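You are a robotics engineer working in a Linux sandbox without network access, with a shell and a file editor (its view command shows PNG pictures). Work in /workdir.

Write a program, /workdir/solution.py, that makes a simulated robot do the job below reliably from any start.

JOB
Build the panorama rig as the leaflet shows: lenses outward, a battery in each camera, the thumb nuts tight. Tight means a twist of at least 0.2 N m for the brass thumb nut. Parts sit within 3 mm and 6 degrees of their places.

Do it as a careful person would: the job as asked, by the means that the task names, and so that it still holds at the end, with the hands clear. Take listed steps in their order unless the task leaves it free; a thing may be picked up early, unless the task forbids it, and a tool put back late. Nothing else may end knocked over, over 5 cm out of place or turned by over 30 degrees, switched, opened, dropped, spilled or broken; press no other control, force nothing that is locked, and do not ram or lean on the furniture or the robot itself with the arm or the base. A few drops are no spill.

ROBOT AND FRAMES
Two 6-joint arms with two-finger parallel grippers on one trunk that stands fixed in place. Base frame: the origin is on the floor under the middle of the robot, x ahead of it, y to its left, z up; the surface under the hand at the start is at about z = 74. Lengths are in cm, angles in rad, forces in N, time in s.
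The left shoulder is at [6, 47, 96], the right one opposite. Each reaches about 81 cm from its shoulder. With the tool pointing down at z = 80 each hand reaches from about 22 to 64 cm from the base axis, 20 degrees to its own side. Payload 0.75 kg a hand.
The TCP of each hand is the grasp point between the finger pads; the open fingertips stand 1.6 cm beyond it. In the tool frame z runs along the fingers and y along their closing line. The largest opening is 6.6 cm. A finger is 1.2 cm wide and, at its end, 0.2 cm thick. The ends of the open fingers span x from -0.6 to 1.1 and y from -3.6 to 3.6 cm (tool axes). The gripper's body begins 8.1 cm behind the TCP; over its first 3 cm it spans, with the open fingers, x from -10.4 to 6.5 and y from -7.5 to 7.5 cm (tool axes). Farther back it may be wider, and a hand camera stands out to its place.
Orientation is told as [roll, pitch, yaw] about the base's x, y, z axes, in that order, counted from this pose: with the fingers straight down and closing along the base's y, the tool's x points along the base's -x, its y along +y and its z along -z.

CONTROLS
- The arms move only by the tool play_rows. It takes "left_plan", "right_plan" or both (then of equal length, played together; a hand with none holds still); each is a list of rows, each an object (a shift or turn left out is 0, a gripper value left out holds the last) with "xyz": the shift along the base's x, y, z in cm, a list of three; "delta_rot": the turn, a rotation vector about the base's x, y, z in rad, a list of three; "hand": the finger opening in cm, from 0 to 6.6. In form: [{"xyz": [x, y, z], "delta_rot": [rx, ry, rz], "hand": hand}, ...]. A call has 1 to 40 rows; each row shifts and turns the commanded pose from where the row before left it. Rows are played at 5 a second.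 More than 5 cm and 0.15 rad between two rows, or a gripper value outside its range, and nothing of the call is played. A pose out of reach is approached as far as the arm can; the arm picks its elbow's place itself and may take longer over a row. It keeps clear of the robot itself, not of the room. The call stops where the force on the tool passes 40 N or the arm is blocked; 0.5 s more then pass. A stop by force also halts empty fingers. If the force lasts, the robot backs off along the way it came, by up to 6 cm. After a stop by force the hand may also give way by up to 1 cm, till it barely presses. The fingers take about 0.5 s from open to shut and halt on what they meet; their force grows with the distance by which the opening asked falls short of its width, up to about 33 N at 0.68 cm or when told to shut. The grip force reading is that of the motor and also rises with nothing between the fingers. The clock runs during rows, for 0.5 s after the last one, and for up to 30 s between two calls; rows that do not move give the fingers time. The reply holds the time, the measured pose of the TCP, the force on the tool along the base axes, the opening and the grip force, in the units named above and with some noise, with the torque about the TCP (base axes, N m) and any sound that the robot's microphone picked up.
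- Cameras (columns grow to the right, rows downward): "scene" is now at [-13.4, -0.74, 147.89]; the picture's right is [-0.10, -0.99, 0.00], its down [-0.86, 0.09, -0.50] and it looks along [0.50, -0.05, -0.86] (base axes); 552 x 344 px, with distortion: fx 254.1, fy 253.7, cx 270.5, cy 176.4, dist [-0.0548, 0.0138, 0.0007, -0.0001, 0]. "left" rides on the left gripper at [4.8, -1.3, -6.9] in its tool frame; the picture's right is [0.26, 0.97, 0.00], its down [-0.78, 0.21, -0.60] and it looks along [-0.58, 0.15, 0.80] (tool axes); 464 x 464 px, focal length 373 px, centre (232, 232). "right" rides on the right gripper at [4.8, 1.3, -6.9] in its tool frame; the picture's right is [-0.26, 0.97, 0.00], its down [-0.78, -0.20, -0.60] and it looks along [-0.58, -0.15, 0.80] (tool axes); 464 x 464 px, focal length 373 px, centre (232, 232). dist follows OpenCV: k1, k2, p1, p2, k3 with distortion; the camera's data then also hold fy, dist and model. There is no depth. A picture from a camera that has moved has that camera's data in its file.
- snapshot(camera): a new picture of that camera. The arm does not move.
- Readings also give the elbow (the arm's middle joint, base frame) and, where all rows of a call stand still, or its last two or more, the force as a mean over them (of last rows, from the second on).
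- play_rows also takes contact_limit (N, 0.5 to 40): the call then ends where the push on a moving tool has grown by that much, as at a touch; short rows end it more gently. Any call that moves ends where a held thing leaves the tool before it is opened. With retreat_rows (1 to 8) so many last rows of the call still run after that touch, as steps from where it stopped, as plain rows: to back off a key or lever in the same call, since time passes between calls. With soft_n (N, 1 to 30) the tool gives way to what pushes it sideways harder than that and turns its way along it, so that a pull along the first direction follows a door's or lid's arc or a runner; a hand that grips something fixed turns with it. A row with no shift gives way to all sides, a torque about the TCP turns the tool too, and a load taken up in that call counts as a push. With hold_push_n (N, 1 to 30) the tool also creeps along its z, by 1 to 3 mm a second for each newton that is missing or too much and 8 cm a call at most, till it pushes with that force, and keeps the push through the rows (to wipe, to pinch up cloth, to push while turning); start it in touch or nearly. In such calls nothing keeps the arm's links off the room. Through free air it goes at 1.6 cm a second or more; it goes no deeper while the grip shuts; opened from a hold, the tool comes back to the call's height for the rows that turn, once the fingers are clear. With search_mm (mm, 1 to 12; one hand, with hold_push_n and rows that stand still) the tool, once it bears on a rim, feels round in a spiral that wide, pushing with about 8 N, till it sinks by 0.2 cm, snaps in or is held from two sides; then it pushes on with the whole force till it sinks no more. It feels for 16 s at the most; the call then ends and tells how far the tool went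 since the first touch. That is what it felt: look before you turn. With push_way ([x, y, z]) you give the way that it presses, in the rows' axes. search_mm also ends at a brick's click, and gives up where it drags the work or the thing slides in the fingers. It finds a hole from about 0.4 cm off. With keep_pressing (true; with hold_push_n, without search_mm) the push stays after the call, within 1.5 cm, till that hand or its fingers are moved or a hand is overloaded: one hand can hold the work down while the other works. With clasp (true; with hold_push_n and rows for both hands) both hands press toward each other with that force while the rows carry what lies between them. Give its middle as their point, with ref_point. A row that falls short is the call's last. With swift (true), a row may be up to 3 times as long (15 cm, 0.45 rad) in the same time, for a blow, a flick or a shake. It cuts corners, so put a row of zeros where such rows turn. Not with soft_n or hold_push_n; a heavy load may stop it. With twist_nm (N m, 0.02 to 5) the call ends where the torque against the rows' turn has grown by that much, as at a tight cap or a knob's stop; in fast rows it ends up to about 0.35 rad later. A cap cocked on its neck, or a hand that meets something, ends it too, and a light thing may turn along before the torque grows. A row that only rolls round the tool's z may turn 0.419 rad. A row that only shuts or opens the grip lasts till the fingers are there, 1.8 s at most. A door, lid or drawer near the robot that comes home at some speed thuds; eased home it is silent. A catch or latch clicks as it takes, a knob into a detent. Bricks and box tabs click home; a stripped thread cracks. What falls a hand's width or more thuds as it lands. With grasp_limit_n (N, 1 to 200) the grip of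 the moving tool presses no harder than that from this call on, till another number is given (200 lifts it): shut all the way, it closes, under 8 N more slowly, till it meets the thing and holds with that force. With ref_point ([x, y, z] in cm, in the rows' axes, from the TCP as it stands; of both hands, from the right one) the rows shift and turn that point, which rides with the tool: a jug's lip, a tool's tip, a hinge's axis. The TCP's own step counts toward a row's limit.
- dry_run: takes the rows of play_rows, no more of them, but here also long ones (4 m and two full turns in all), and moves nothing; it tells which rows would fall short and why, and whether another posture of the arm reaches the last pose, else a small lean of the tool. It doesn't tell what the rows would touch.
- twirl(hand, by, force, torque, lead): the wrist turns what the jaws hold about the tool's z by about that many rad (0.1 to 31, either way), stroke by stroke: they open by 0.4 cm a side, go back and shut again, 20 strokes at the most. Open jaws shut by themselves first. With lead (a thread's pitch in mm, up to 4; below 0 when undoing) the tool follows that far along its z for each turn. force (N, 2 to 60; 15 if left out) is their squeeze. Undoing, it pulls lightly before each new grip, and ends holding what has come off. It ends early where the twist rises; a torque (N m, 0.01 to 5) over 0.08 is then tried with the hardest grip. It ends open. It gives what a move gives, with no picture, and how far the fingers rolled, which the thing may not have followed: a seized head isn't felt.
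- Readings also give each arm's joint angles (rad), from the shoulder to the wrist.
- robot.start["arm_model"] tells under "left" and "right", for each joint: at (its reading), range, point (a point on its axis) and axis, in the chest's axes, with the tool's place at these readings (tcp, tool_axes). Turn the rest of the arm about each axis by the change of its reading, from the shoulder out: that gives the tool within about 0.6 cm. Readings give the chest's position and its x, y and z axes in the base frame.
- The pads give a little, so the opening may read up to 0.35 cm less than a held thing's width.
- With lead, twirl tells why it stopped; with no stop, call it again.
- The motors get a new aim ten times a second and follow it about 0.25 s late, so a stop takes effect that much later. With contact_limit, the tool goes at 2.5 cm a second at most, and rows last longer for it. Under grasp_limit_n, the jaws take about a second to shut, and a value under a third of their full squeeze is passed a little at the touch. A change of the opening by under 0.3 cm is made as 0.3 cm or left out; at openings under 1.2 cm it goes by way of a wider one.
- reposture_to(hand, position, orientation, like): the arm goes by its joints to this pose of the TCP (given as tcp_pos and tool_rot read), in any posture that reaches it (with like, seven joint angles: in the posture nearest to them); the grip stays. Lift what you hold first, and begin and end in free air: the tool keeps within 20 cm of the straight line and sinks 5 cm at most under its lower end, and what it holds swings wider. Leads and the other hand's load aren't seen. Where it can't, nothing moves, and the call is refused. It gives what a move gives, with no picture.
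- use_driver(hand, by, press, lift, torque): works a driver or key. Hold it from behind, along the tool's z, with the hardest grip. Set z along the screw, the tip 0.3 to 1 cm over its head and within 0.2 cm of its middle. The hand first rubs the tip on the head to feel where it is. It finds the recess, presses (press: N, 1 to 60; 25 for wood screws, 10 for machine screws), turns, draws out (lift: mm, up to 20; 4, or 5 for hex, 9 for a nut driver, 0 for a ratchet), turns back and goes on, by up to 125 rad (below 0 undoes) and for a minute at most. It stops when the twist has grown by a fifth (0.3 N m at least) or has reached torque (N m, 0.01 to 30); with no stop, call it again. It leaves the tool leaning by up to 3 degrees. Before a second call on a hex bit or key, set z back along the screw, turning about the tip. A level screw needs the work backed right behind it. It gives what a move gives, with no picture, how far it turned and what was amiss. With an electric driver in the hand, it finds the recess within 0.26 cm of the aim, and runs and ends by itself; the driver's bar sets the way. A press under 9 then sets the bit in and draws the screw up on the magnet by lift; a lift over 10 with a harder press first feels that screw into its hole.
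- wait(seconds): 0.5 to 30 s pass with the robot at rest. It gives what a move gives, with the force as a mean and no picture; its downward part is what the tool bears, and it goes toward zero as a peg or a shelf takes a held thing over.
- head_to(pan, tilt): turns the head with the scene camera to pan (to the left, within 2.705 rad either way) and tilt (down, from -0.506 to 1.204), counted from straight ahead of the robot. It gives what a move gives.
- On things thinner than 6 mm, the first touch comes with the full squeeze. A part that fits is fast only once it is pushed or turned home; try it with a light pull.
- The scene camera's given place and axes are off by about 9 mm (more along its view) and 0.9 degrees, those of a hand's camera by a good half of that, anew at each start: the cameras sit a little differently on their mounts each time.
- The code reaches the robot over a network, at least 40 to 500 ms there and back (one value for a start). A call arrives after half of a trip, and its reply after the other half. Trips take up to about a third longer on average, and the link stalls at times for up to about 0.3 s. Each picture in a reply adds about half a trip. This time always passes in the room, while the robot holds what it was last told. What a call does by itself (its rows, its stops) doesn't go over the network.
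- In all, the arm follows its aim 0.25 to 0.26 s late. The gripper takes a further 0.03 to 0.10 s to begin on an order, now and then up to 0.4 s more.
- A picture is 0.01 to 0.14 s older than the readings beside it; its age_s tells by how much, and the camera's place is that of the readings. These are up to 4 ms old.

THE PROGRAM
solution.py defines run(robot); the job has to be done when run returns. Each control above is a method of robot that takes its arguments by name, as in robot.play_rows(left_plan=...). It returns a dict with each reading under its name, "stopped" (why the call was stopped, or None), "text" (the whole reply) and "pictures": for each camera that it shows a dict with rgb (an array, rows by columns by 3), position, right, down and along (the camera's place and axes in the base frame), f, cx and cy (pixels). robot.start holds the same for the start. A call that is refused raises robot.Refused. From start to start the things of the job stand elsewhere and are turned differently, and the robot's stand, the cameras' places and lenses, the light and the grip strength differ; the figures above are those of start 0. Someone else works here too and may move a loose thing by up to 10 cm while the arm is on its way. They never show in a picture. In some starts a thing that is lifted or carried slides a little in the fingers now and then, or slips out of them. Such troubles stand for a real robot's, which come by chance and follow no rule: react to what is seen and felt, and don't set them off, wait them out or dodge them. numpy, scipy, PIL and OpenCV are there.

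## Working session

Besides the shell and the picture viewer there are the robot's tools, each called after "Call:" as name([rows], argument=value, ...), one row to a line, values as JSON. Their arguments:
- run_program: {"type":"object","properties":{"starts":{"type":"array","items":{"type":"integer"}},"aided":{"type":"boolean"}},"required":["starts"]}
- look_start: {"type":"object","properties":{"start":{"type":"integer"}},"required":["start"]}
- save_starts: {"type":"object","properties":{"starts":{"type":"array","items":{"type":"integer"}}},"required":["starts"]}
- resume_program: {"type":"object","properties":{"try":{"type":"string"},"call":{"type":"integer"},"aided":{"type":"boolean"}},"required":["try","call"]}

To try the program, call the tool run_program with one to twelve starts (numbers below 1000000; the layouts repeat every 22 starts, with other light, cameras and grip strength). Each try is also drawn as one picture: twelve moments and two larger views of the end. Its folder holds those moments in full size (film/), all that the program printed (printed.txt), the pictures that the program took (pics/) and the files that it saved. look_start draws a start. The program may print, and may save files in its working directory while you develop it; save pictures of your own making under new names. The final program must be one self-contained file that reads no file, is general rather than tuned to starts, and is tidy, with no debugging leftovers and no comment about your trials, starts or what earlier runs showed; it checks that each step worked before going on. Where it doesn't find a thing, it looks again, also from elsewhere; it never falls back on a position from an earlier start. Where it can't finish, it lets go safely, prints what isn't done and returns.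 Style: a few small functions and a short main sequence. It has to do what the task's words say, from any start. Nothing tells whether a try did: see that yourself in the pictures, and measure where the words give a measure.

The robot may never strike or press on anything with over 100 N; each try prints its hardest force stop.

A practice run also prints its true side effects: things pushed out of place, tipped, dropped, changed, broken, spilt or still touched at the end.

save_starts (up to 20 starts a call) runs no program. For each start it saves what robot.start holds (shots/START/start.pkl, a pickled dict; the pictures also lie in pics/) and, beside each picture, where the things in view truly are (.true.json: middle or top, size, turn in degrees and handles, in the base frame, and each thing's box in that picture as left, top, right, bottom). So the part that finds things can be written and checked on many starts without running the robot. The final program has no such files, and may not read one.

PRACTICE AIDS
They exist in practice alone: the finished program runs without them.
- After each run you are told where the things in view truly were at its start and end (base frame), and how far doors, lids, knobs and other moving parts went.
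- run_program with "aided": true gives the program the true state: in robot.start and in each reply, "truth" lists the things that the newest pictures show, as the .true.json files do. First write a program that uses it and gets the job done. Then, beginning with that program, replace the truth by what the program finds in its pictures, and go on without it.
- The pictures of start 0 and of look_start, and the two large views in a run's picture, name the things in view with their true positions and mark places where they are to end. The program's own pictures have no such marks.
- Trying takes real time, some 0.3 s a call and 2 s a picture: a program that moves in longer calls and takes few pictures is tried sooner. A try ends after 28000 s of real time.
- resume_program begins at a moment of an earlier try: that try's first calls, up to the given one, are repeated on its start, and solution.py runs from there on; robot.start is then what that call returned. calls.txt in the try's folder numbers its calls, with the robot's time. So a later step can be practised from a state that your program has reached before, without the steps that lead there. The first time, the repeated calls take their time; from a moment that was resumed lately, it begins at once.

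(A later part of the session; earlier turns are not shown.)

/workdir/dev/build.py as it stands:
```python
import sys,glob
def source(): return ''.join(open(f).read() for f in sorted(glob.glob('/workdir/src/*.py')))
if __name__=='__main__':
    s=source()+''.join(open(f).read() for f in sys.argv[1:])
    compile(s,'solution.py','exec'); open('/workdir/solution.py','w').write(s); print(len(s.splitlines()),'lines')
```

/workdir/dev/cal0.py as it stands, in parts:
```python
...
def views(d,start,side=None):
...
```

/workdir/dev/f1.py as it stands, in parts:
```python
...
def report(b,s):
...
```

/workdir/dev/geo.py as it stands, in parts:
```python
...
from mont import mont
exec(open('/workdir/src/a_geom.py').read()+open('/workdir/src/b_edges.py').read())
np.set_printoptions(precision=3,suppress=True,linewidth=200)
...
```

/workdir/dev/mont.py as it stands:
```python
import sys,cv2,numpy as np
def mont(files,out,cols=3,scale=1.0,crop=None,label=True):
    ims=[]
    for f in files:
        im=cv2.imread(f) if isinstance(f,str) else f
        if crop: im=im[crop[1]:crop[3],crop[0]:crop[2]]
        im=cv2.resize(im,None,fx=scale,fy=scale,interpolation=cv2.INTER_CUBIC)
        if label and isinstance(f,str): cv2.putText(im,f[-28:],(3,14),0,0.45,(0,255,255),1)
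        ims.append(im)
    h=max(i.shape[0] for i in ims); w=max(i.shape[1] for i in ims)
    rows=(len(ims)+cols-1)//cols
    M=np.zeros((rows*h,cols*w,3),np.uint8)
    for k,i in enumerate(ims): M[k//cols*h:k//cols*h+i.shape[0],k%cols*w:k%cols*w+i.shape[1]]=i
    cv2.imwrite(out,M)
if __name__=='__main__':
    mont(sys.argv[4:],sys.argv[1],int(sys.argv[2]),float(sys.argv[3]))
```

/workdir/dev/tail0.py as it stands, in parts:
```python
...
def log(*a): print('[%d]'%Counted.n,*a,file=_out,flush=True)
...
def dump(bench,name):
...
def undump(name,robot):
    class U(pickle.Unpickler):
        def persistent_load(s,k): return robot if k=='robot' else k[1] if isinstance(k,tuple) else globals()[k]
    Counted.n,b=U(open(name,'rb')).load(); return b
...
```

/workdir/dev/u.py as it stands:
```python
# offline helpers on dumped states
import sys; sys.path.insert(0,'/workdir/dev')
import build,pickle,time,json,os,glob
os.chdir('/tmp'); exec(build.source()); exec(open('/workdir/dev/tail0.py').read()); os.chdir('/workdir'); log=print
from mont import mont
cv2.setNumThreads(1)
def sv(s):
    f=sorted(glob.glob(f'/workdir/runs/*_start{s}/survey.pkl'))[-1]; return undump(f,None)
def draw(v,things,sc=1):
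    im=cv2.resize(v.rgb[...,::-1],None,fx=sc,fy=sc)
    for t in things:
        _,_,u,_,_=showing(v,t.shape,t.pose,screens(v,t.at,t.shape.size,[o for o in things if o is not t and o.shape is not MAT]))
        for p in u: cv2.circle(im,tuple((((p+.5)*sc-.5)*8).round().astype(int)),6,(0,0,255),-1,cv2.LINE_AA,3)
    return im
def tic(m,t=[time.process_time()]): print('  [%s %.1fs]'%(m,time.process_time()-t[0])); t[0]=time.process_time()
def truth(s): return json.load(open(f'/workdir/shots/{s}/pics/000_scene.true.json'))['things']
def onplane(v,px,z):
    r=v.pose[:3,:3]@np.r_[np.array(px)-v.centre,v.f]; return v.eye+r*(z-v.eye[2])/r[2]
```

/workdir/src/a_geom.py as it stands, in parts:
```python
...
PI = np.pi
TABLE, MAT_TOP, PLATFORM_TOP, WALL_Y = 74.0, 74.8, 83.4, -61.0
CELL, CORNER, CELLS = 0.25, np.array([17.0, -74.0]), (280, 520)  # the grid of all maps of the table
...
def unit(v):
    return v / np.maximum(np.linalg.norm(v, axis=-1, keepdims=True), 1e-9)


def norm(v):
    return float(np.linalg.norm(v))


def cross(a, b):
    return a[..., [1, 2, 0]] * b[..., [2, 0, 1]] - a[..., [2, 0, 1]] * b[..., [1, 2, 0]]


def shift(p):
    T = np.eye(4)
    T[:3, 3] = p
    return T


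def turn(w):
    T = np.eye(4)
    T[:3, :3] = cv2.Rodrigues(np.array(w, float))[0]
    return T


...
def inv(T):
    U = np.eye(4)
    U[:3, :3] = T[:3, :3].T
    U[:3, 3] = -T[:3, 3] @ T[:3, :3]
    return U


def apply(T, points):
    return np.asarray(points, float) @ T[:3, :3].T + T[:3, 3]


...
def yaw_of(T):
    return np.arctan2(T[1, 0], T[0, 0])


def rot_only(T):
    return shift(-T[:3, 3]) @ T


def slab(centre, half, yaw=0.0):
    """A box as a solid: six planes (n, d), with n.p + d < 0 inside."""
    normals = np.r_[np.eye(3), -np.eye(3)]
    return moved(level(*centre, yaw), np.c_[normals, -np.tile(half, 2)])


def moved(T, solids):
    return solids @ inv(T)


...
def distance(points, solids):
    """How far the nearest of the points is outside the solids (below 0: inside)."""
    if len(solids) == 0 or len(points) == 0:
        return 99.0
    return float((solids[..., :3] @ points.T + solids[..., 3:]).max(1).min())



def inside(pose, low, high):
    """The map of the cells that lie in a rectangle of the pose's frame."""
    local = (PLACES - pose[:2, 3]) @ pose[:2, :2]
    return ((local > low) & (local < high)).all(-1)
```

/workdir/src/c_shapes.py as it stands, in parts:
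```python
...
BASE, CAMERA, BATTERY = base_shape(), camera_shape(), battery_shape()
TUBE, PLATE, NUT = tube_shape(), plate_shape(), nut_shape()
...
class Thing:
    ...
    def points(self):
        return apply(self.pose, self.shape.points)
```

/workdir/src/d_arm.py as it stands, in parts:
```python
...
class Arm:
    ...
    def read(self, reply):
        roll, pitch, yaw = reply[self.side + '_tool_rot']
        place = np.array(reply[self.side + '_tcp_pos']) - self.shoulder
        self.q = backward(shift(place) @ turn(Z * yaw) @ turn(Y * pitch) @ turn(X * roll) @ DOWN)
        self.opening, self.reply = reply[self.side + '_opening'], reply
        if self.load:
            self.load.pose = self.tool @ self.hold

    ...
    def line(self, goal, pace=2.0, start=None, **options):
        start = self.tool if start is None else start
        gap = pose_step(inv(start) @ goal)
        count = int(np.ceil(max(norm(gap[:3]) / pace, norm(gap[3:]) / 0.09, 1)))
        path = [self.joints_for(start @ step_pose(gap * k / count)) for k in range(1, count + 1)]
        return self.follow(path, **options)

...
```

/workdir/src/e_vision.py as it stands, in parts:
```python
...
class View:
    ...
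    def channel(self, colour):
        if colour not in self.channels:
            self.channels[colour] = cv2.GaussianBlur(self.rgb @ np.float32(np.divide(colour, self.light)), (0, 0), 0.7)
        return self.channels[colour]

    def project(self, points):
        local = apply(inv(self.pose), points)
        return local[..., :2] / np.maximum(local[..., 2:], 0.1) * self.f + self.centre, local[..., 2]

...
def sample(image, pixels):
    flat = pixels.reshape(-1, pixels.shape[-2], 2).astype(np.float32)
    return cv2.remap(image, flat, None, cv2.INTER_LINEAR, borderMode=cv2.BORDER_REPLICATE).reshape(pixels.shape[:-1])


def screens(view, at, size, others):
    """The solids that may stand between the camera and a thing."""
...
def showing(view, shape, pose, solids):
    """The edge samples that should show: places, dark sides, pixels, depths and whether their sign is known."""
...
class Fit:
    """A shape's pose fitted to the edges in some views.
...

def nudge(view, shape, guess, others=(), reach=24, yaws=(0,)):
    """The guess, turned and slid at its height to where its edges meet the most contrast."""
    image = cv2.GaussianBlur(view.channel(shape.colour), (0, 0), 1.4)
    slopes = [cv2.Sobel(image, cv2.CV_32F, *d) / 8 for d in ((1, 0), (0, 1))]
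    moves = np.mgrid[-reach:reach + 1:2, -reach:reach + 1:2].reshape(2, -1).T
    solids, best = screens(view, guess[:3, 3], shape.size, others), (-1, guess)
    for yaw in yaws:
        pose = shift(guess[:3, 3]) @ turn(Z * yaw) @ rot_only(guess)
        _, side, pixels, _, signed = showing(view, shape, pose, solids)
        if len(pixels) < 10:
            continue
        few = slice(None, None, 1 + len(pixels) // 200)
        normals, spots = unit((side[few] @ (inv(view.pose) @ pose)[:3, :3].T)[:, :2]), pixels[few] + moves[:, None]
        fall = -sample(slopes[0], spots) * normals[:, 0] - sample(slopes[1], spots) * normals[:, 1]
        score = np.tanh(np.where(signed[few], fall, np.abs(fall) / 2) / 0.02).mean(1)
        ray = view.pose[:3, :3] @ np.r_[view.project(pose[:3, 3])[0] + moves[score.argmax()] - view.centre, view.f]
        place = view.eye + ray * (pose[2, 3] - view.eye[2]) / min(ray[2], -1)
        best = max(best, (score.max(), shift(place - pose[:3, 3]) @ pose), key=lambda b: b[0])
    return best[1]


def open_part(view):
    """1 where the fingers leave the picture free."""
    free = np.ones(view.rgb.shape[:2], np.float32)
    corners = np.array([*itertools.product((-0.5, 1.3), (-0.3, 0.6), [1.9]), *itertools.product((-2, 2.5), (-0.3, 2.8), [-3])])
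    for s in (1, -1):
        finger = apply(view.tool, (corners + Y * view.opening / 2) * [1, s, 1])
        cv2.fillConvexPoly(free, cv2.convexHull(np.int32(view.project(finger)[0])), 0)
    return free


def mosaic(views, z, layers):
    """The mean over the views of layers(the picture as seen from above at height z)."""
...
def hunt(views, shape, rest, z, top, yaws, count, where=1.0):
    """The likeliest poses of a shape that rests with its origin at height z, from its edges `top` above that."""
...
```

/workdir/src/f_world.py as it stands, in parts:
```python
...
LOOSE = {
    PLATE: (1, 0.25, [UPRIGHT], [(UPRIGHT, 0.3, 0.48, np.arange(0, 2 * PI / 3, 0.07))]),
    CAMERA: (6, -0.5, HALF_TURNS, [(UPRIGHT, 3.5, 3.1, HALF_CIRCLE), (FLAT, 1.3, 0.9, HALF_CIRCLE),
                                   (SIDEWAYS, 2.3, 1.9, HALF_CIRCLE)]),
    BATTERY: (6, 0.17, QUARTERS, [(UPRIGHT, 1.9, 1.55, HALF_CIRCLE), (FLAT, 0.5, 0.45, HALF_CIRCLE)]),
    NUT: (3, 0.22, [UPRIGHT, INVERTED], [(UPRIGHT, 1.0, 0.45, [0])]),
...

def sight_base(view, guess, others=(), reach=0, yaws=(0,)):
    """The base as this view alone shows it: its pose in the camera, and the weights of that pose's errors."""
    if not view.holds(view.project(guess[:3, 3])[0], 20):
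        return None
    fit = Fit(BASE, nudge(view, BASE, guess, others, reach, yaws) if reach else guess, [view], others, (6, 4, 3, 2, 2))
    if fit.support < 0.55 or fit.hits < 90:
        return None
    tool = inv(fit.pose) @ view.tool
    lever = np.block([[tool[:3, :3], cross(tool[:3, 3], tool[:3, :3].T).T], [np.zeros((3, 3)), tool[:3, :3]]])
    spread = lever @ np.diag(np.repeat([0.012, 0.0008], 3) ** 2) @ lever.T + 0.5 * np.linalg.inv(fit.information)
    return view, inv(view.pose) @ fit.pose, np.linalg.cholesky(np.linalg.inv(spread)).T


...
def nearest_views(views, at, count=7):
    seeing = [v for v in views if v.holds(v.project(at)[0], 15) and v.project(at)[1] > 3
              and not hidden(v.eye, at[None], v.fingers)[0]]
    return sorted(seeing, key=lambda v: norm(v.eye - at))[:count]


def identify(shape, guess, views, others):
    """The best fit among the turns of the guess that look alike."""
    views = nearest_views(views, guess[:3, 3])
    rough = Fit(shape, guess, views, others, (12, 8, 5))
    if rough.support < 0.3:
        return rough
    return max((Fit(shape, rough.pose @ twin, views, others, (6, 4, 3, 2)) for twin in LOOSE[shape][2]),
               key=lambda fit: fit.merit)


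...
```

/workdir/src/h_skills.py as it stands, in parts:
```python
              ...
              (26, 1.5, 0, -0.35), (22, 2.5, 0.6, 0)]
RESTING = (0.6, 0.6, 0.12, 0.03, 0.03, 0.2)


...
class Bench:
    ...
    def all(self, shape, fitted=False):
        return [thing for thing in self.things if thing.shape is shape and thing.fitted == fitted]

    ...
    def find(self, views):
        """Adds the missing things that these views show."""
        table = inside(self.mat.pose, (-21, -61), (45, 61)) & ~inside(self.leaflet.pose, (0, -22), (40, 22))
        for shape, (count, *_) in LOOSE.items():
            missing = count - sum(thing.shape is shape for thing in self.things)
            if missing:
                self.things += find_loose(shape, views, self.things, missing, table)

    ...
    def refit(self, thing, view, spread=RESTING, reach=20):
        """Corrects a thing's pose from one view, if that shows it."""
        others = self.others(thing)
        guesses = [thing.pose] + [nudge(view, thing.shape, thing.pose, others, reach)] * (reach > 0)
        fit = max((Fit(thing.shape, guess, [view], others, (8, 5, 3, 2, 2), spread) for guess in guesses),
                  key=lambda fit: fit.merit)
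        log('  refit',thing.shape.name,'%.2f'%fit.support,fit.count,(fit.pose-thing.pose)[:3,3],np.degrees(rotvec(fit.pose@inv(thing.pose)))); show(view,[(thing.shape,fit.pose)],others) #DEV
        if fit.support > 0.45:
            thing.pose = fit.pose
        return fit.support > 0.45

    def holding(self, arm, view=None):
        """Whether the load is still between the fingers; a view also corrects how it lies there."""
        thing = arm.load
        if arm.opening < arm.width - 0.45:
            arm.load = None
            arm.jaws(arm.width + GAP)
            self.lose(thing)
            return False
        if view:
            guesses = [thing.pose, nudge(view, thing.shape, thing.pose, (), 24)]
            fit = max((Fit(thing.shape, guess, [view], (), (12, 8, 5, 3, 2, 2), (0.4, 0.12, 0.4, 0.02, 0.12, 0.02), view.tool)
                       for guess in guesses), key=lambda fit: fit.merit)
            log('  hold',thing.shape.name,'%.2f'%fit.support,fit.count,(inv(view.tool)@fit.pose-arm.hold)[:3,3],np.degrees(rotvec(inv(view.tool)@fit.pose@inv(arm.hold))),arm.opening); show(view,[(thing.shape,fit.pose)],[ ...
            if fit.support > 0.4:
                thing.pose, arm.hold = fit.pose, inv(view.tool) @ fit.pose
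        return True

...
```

```bash
cd /workdir && python3 - <<'E'
import re
def sub(p,a,b):
    s=open(p).read(); assert a in s,(p,a); open(p,'w').write(s.replace(a,b))
def between(p,a,b,new):
    s=open(p).read(); i=s.index(a); j=s.index(b,i) if b else len(s); open(p,'w').write(s[:i]+new+s[j:])
between('src/e_vision.py','def nudge(','def open_part','''def nudge(views, shape, guess, others=(), reach=24, yaws=(0,)):
    """The guess, turned and slid at its height to where its edges meet the most contrast."""
    at = guess[:3, 3]
    moves = np.mgrid[-reach:reach + 1:2, -reach:reach + 1:2, :1].reshape(3, -1).T * norm(views[0].eye - at) / views[0].f
    poses, scores = [spun(guess, yaw) for yaw in yaws], np.zeros((len(yaws), len(moves)))
    for view in views:
        image = cv2.GaussianBlur(view.channel(shape.colour), (0, 0), 1.2)
        solids, slides = screens(view, at, shape.size, others), view.project(at + moves)[0] - view.project(at)[0]
        for pose, score in zip(poses, scores):
            _, side, pixels, _, signed = showing(view, shape, pose, solids)
            if len(pixels):
                few = slice(None, None, 1 + len(pixels) // 200)
                normals, spots = unit((side[few] @ (inv(view.pose) @ pose)[:3, :3].T)[:, :2]), pixels[few] + slides[:, None]
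                fall = sample(image, spots - normals) - sample(image, spots + normals)
                score += np.tanh(np.where(signed[few], fall, np.abs(fall) / 2) / 0.04).sum(1) / (len(normals) + 10)
    yaw, move = np.unravel_index(scores.argmax(), scores.shape)
    return shift(moves[move]) @ poses[yaw] if scores.max() > 0 else guess


''')
sub('src/a_geom.py','def slab(','''def spun(T, yaw):
    return shift(T[:3, 3]) @ turn(Z * yaw) @ rot_only(T)


def slab(''')
sub('src/a_geom.py',"@ solids[..., 3:]","@ solids[..., 3:]") if 0 else 0
sub('src/f_world.py',"nudge(view, BASE,","nudge([view], BASE,")
sub('src/h_skills.py',"nudge(view, thing.shape, thing.pose, others","nudge([view], thing.shape, thing.pose, others")
sub('src/h_skills.py',"nudge(view, thing.shape, thing.pose, ()","nudge([view], thing.shape, thing.pose, ()")
between('src/f_world.py','def identify(',None,'''def levelled(shape, pose):
    """The nearest pose that rests flat on the mat or the table."""
    k = np.abs(pose[2, :3]).argmax()
    flat = shift(pose[:3, 3]) @ turn(cross(pose[:3, k] * np.sign(pose[2, k]), Z)) @ rot_only(pose)
    lowest = apply(flat, shape.points)[:, 2].min()
    return shift(Z * (min(TABLE, MAT_TOP, key=lambda z: abs(z - lowest)) - lowest)) @ flat


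def best_fit(shape, guesses, *args):
    return max((Fit(shape, guess, *args) for guess in guesses), key=lambda fit: fit.merit)


def identify(shape, guess, views, others):
    """The best fit near a guess, among all turns that look alike."""
    views, (_, _, twins, _) = nearest_views(views, guess[:3, 3]), LOOSE[shape]
    if not views:
        return Fit(shape, guess, views)
    yaws = [0] if shape in (NUT, PLATE) else np.arange(0, PI, PI / 12)
    fit = best_fit(shape, [guess, nudge(views[:5], shape, guess, others, 24, yaws)], views, others, (12, 8, 5))
    if fit.support < 0.3:
        return fit
    for _ in range(2):
        fit = best_fit(shape, [fit.pose @ twin for twin in twins], views, others, (8, 5, 3, 2))
    flat = Fit(shape, levelled(shape, fit.pose), views, others, (4, 3, 2), RESTING)
    return flat if flat.support > 0.9 * fit.support else fit


def find_loose(shape, views, others, wanted, where):
    """Up to so many things of a kind that are not among the others."""
    _, least, _, rests = LOOSE[shape]
    others, guesses, found = list(others), [], []
    for rest, z, top, yaws in rests:
        likeness = mosaic(views, TABLE + 0.4 + z, lambda view, flat: flat(np.float32(view.channel(shape.colour) > least)))
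        likeness = cv2.GaussianBlur(likeness, (0, 0), 0.3 * min(shape.size, 3) / CELL)
        guesses += hunt(views, shape, rest, TABLE + 0.4 + z, top, yaws, wanted + 6, where * likeness)
    for score, guess in sorted(guesses, key=lambda find: -find[0]):
        sure = [Thing(shape, fit.pose) for fit in found if fit.support > SURE[shape]]
        if len(sure) < wanted and all(norm((t.at - guess[:3, 3])[:2]) > shape.size * 0.7 for t in others + sure if t.shape is shape):
            found.append(identify(shape, guess, views, others + sure))
            found[-1].score=score #DEV
    things = []
    for fit in sorted(found, key=lambda fit: -fit.support):
        thing = Thing(shape, fit.pose)
        free = all(distance(thing.points(), moved(t.pose, t.shape.solids)) > -0.4
                   for t in things + others if norm(t.at - thing.at) < 12)
        if free and fit.support>.33: log('   ',shape.name,fit.pose[:3,3],round(fit.support,2),fit.count,round(fit.score,2)) #DEV
        if fit.support > 0.44 and free and thing.points()[:, 2].min() > TABLE - 1:
            things.append(thing)
    return things[:wanted]

''')
sub('src/f_world.py','def sight_base(','''SURE = {PLATE: 0.7, CAMERA: 0.72, BATTERY: 0.55, NUT: 0.6}
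RESTING = (0.6, 0.6, 0.12, 0.03, 0.03, 0.2)


def sight_base(''')
sub('src/h_skills.py','RESTING = (0.6, 0.6, 0.12, 0.03, 0.03, 0.2)\n','')
E
cat > dev/f2.py <<'E'
from f1 import *
import u
for s in sys.argv[1:]:
    b=sv(s); b.things=[t for t in b.things if t.shape not in LOOSE or t.shape is TUBE]; L=[]
    u.log=lambda *a:L.append(a); t0=time.process_time()
    b.find(b.views); report(b,s)
    print('   %.0fs'%(time.process_time()-t0),' '.join(n[:3]+':'+','.join('%d'%(100*a[3]) for a in L if a[1]==n) for n in('plate','camera','battery','nut')))
    del b.views; dump(b,f'/workdir/dev/w{s}.pkl')
E
(python3 dev/f2.py 0 1 2 3 4 5 6 7 8 9 > /tmp/a.txt 2>&1 &  python3 dev/f2.py 10 11 12 13 14 15 16 17 18 19 > /tmp/b.txt 2>&1; wait); cat /tmp/a.txt /tmp/b.txt | sed "s/'//g"
```

```text
== start 0 mat [44.67 -7.19] base [48.66 -7.22] {plate: 1, camera: 6, battery: 6, nut: 3}
   odd: [(cam, 66, 13, 82), (nut, 29, -23, 1), (nut, 60, -43, 1), (nut, 43, -41, 1)]
   7s pla:77 cam:90,86,85,82,80,80 bat:72,64,64,64,63,60 nut:83,78,77
== start 1 mat [43.83 -6.92] base [48.92 -5.87] {plate: 1, camera: 6, battery: 6, nut: 3}
   odd: [(cam, 48, 36, 10), (nut, 40, -54, 1), (nut, 40, -40, 1), (nut, 28, -24, 1)]
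   6s pla:88 cam:87,86,84,82,81,80 bat:71,68,65,62,60,56 nut:75,71,70
== start 2 mat [49.1  -7.06] base [53.12 -7.07] {plate: 1, camera: 6, battery: 6, nut: 3}
   odd: [(pla, 64, -47, 0), (cam, 66, 8, 0), (bat, 69, 18, 90), (nut, 34, -46, 0), (nut, 49, -42, 1), (nut, 44, -54, 1)]
   7s pla:74 cam:86,83,82,82,79,77 bat:71,71,67,63,62,60 nut:82,78,78
== start 3 mat [50.2  -0.93] base [54.25 -0.7 ] {plate: 1, camera: 6, battery: 6, nut: 3}
   MISS battery [64.3, 24.4, 76.5] tilt 0 yaw 118.0
   odd: [(cam, 65, 17, 0), (bat, 68, 31, 90), (bat, 68, 31, 91), (nut, 52, -36, 2), (nut, 40, -39, 2), (nut, 34, -14, 45)]
   9s pla:82 cam:86,83,78,77,73,69,47 bat:71,67,65,64,62,59,53 nut:72,69,64
== start 4 mat [48.3  -9.06] base [52.35 -9.12] {plate: 1, camera: 6, battery: 6, nut: 3}
   odd: [(cam, 65, 24, 0), (cam, 62, 36, 90), (bat, 30, -16, 18), (bat, 41, 33, 91), (bat, 63, 15, 1), (nut, 42, -46, 2), (nut, 47, -44, 2), (nut, 31, -22, 52)]
   10s pla:88 cam:83,76,76,73,72,71,38 bat:76,74,69,67,65,54 nut:70,69,60
== start 5 mat [47.79 -7.29] base [51.8  -7.32] {plate: 1, camera: 6, battery: 6, nut: 3}
   odd: [(cam, 34, 34, 18), (cam, 64, 29, 0), (cam, 57, 35, 12), (nut, 32, -46, 1), (nut, 47, -42, 1), (nut, 41, -53, 2)]
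   8s pla:88 cam:85,85,84,81,78,75 bat:68,67,63,62,60,53 nut:72,72,66
== start 6 mat [48.58 -1.52] base [55.48 -0.69] {plate: 1, camera: 6, battery: 6, nut: 3}
   odd: [(cam, 64, 21, 1), (nut, 54, -38, 1), (nut, 47, -44, 1), (nut, 62, -39, 2)]
   6s pla:83 cam:85,84,83,82,81,77 bat:73,71,67,64,64,56 nut:78,78,74
== start 7 mat [ 49.22 -11.97] base [ 53.22 -12.05] {plate: 1, camera: 6, battery: 6, nut: 3}
   odd: [(cam, 68, 24, 13), (nut, 50, -49, 1), (nut, 57, -51, 2), (nut, 41, -57, 1)]
   9s pla:87 cam:89,80,76,76,73,70 bat:66,63,56,56,53,50 nut:75,74,74
== start 8 mat [49.88 -2.05] base [53.9  -2.05] {plate: 1, camera: 6, battery: 6, nut: 3}
   MISS plate [53.5, -24.9, 76.2] tilt 0 yaw -70.0
   odd: [(cam, 64, 22, 0), (bat, 66, 14, 0), (bat, 67, 33, 0), (nut, 56, -42, 1), (nut, 49, -37, 0), (nut, 39, -46, 1)]
   7s pla:83 cam:85,83,82,78,77,77 bat:70,68,62,60,59,50 nut:67,66,62
== start 9 mat [ 49.33 -12.35] base [ 53.33 -12.21] {plate: 1, camera: 6, battery: 6, nut: 3}
   odd: [(cam, 54, 30, 16), (cam, 69, 12, 90), (cam, 63, 28, 0), (bat, 69, 19, 90), (bat, 31, 19, 19), (nut, 49, -47, 1), (nut, 32, -30, 53), (nut, 43, -53, 27)]
   7s pla:84 cam:83,82,80,76,75,75 bat:74,71,68,63,60,60 nut:72,61,48
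== start 10 mat [43.52 -2.5 ] base [47.48 -2.62] {plate: 1, camera: 6, battery: 6, nut: 3}
   odd: [(cam, 68, 33, 0), (nut, 57, -40, 2), (nut, 45, -40, 0), (nut, 28, -26, 1)]
   9s pla:82 cam:87,82,76,75,70,69,34,33 bat:59,57,56,56,56,52 nut:71,67,63
== start 11 mat [49.1  -0.49] base [53.12 -0.52] {plate: 1, camera: 6, battery: 6, nut: 3}
   WRONG camera [51.9, 43.7, 75.5] tilt 80 86 dyaw 4
   odd: [(cam, 64, 14, 0), (cam, 53, 43, 86), (bat, 69, 25, 91), (bat, 65, 23, 0), (nut, 41, -36, 1), (nut, 48, -35, 1), (nut, 39, -41, 41)]
   7s pla:83 cam:90,85,80,79,79,77 bat:75,67,63,62,59,59 nut:72,71,61
== start 12 mat [49.22 -2.38] base [53.21 -2.46] {plate: 1, camera: 6, battery: 6, nut: 3}
   MISS camera [50.1, 43.2, 75.5] tilt 80 yaw 169.0
   odd: [(cam, 77, -26, 21), (bat, 31, -8, 17), (bat, 60, 41, 90), (bat, 65, 15, 0), (nut, 48, -37, 1), (nut, 63, -39, 2), (nut, 46, -47, 2)]
   8s pla:86 cam:79,79,77,75,74,52,51,42 bat:70,66,64,63,60,57 nut:65,64,64
== start 13 mat [49.2   0.27] base [53.23  0.21] {plate: 1, camera: 6, battery: 6, nut: 3}
   odd: [(cam, 56, 42, 13), (cam, 63, 24, 0), (cam, 65, 34, 0), (bat, 30, 1, 90), (bat, 31, 10, 91), (bat, 64, 42, 18), (nut, 38, -9, 1), (nut, 49, -37, 1), (nut, 32, -21, 1)]
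   6s pla:83 cam:85,85,81,81,81,79 bat:76,74,70,66,64,61 nut:83,75,72
== start 14 mat [44.12 -7.31] base [50.23 -5.05] {plate: 1, camera: 6, battery: 6, nut: 3}
   WRONG camera [28.9, 37.6, 75.5] tilt 80 89 dyaw 25
   odd: [(cam, 56, 34, 13), (cam, 30, 36, 89), (bat, 64, 18, 92), (nut, 46, -43, 1), (nut, 57, -45, 1), (nut, 28, -21, 1)]
   9s pla:83 cam:86,80,79,77,75,50,39 bat:78,69,69,67,63,62 nut:78,75,67
== start 15 mat [44.02 -6.84] base [47.99 -6.88] {plate: 1, camera: 6, battery: 5, nut: 3}
   MISS battery [39.3, 35.3, 75.7] tilt 0 yaw 14.0
   odd: [(cam, 44, 35, 13), (bat, 62, 6, 1), (nut, 43, -54, 2), (nut, 41, -44, 1), (nut, 33, -39, 1)]
   7s pla:85 cam:89,81,79,76,76,75 bat:61,57,56,55,53,44 nut:72,68,66
== start 16 mat [49.56 -1.7 ] base [55.38 -4.1 ] {plate: 1, camera: 6, battery: 6, nut: 3}
   odd: [(cam, 63, 12, 0), (cam, 57, 40, 14), (cam, 76, 22, 0), (nut, 50, -39, 1), (nut, 56, -40, 2), (nut, 43, -46, 1)]
   6s pla:80 cam:82,81,79,77,77,76 bat:66,64,62,61,60,59 nut:78,74,70
== start 17 mat [49.75 -0.14] base [53.76 -0.03] {plate: 1, camera: 6, battery: 6, nut: 3}
   odd: [(cam, 47, 44, 90), (bat, 32, -5, 20), (bat, 64, 25, 2), (bat, 65, 31, 1), (nut, 50, -35, 1), (nut, 37, -47, 1), (nut, 33, -13, 52)]
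   6s pla:85 cam:87,84,84,82,81,76 bat:75,65,64,60,57,56 nut:76,75,59
== start 18 mat [44.27 -5.64] base [48.25 -5.6 ] {plate: 1, camera: 6, battery: 6, nut: 3}
   odd: [(cam, 65, 30, 89), (cam, 26, 3, 16), (nut, 44, -41, 1), (nut, 32, -42, 1), (nut, 28, -29, 1)]
   7s pla:86 cam:86,82,81,79,77,75 bat:66,65,65,62,60,60 nut:75,73,68
== start 19 mat [44.97 -5.54] base [48.96 -5.54] {plate: 1, camera: 6, battery: 6, nut: 3}
   odd: [(bat, 63, 11, 101), (nut, 51, -40, 1), (nut, 57, -44, 1), (nut, 48, -54, 0)]
   9s pla:80 cam:87,86,84,79,77,70 bat:86,66,65,61,59,59 nut:84,81,79
```

```bash
cd /workdir && cat > dev/q2.py <<'E'
from u import *
def crops(b,at,n=6,half=5.5):
    out=[]
    for v in nearest_views(b.views,np.array(at),n):
        im=draw(v,[t for t in b.things if norm(t.at-at)<3.5],2); p,d=v.project(np.array(at)); r=half*v.f/d*2
        M=np.array([[115/r,0,115-p[0]*2*115/r],[0,115/r,115-p[1]*2*115/r]]); out.append(cv2.warpAffine(im,M,(230,230)))
    return out+[np.zeros((230,230,3),np.uint8)]*(n-len(out))
if __name__=='__main__':
  ims=[]
  for s,at,h in((12,(50.1,43.2,75.5),6),(12,(77,-26,77),8),(14,(28.9,37.6,75.5),6),(11,(51.9,43.7,75.5),6),(15,(39.3,35.3,75.7),5)):
    b=sv(s); b.things=undump(f'dev/w{s}.pkl',None).things; ims+=crops(b,at,6,h)
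  mont(ims,'view/a.png',6,1)
E
python3 dev/q2.py
```

```text
(no output)
```

View /workdir/view/a.png

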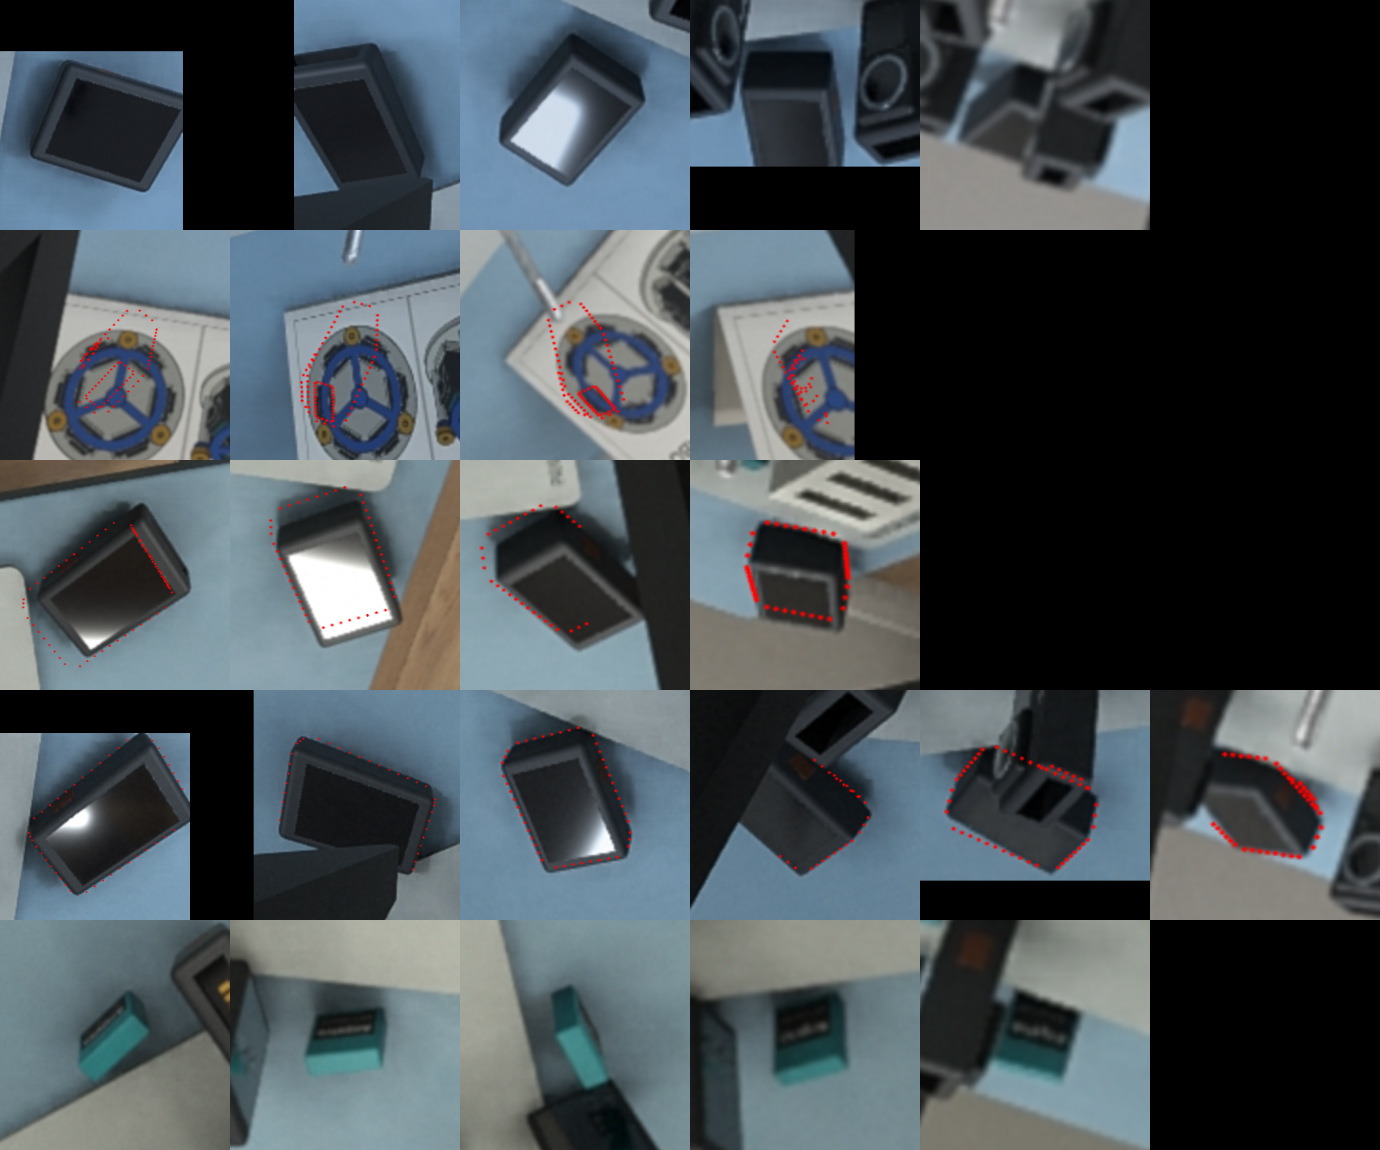

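```bash
cd /workdir && cat > dev/q.py <<'E'
from u import *
import u
for s,at,shape in((12,(50.1,43.2,75.5),CAMERA),(14,(28.9,37.6,75.5),CAMERA),(15,(39.3,35.3,75.7),BATTERY)):
    b=sv(s); at=np.array(at); views=b.views
    others=[t for t in undump(f'dev/w{s}.pkl',None).things if norm(t.at-at)>3]
    table = inside(b.mat.pose, (-21, -61), (45, 61)) & ~inside(b.leaflet.pose, (0, -22), (40, 22))
    _, least, _, rests = LOOSE[shape]; print(s)
    for rest, z, top, yaws in rests:
        likeness = mosaic(views, TABLE + 0.4 + z, lambda view, flat: flat(np.float32(view.channel(shape.colour) > least)))
        likeness = cv2.GaussianBlur(likeness, (0, 0), 0.3 * min(shape.size, 3) / CELL)
        for k,(sc,g) in enumerate(hunt(views, shape, rest, TABLE + 0.4 + z, top, yaws, 18, table * likeness)):
            if norm((g[:3,3]-at)[:2])<4:
                V=nearest_views(views,g[:3,3]); n=nudge(V[:5],shape,g,others,24,np.arange(0,PI,PI/12)); r=Fit(shape,n,V,others,(12,8,5)); f=identify(shape,g,views,others)
                print('  ',z,k,'%.2f'%sc,g[:3,3],'nudged',n[:3,3],n[:3,1],'rough %.2f'%r.support,r.pose[:3,3],'final %.2f'%f.support,f.pose[:3,3],f.pose[:3,2])
ims=[]
for s in range(20):
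    b=sv(s); L=b.leaflet.pose
    g=np.stack(np.meshgrid(np.arange(30,-30,-.18),np.arange(10,-3,-.18)),-1); P=apply(L@turn(Y*.55),np.stack([0*g[...,0],g[...,0],g[...,1]],-1))
    tot=0;cnt=1e-3
    for v in b.views:
        px,d=v.project(P); px=px.astype(np.float32); w=cv2.remap(open_part(v),px,None,0)*(d>5)/np.maximum(d,5)**4*1e6
        tot=tot+cv2.remap(v.rgb[...,::-1].copy(),px,None,1)*w[...,None]; cnt=cnt+w
    im=np.uint8(tot/cnt[...,None]); [cv2.line(im,(int(x/.18),0),(int(x/.18),99),(0,0,255)) for x in(9,51)]
    r=inv(b.mat.pose)@L; cv2.putText(im,'%d %.1f %.1f %.0f'%(s,r[0,3],r[1,3],np.degrees(yaw_of(r))),(90,68),0,.45,(0,255,255)); ims.append(im)
mont(ims,'view/a.png',4,1)
E
python3 dev/q.py
```

```text
12
   3.5 6 0.19 [50.5  40.25 77.9 ] nudged [50.5  39.38 77.9 ] [ 0.05 -1.    0.  ] rough 0.17 [50.63 39.52 77.83] final 0.21 [50.46 40.01 77.49] [0.01 0.08 1.  ]
   1.3 3 0.17 [50.75 40.75 75.7 ] nudged [50.28 40.91 75.7 ] [-0.99  0.1   0.  ] rough 0.55 [50.32 41.33 75.6 ] final 0.51 [50.3  41.32 75.67] [0.2  0.98 0.04]
   2.3 4 0.13 [50.   41.25 76.7 ] nudged [49.54 42.01 76.7 ] [-0. -0.  1.] rough 0.32 [49.76 41.98 75.9 ] final 0.40 [49.95 41.95 75.7 ] [ 0.19  0.96 -0.18]
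   2.3 9 0.07 [52.   44.25 76.7 ] nudged [51.53 42.38 76.7 ] [-0. -0.  1.] rough 0.40 [51.42 42.51 77.05] final 0.49 [51.08 42.52 76.95] [0.19 0.96 0.21]
14
   3.5 10 0.07 [26.5  37.75 77.9 ] nudged [27.7  37.15 77.9 ] [ 0.5  -0.87  0.  ] rough 0.15 [27.69 37.56 77.75] final 0.14 [26.68 37.8  77.94] [-0.05 -0.07  1.  ]
   3.5 11 0.06 [27.5  34.25 77.9 ] nudged [28.4  35.31 77.9 ] [ 0.45 -0.89  0.  ] rough 0.20 [28.48 35.24 77.59] final 0.20 [28.48 35.24 77.59] [-0.12  0.05  0.99]
   1.3 7 0.13 [29.75 34.75 75.7 ] nudged [29.75 36.57 75.7 ] [-0.87 -0.5   0.  ] rough 0.46 [29.78 36.57 75.69] final 0.50 [29.81 36.49 75.74] [-0.49  0.87  0.01]
   1.3 17 0.05 [28.5  38.75 75.7 ] nudged [29.33 37.26 75.7 ] [-0.81 -0.59  0.  ] rough 0.80 [29.3  37.38 75.8 ] final 0.79 [29.29 37.41 75.79] [-0.51  0.86  0.09]
   2.3 9 0.07 [27.5  35.75 76.7 ] nudged [28.91 35.59 76.7 ] [ 0. -0.  1.] rough 0.26 [29.   35.96 76.78] final 0.26 [29.   35.96 76.78] [-0.26  0.96 -0.09]
   2.3 15 0.03 [30.5  36.75 76.7 ] nudged [29.85 34.8  76.7 ] [-0.  0.  1.] rough 0.23 [29.85 35.14 76.41] final 0.42 [30.39 36.86 75.2 ] [-0.47  0.88 -0.01]
15
   1.9 1 0.27 [39.25 35.5  76.3 ] nudged [39.25 35.34 76.3 ] [-0.95 -0.31  0.  ] rough 0.44 [39.3  35.31 75.75] final 0.44 [39.27 35.42 75.71] [-0.  0.  1.]
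   0.5 2 0.03 [39.25 36.   74.9 ] nudged [41.09 34.16 74.9 ] [-0.99 -0.1   0.  ] rough 0.13 [40.96 34.39 75.53] final 0.13 [40.96 34.39 75.53] [-0.2   0.98 -0.05]
```

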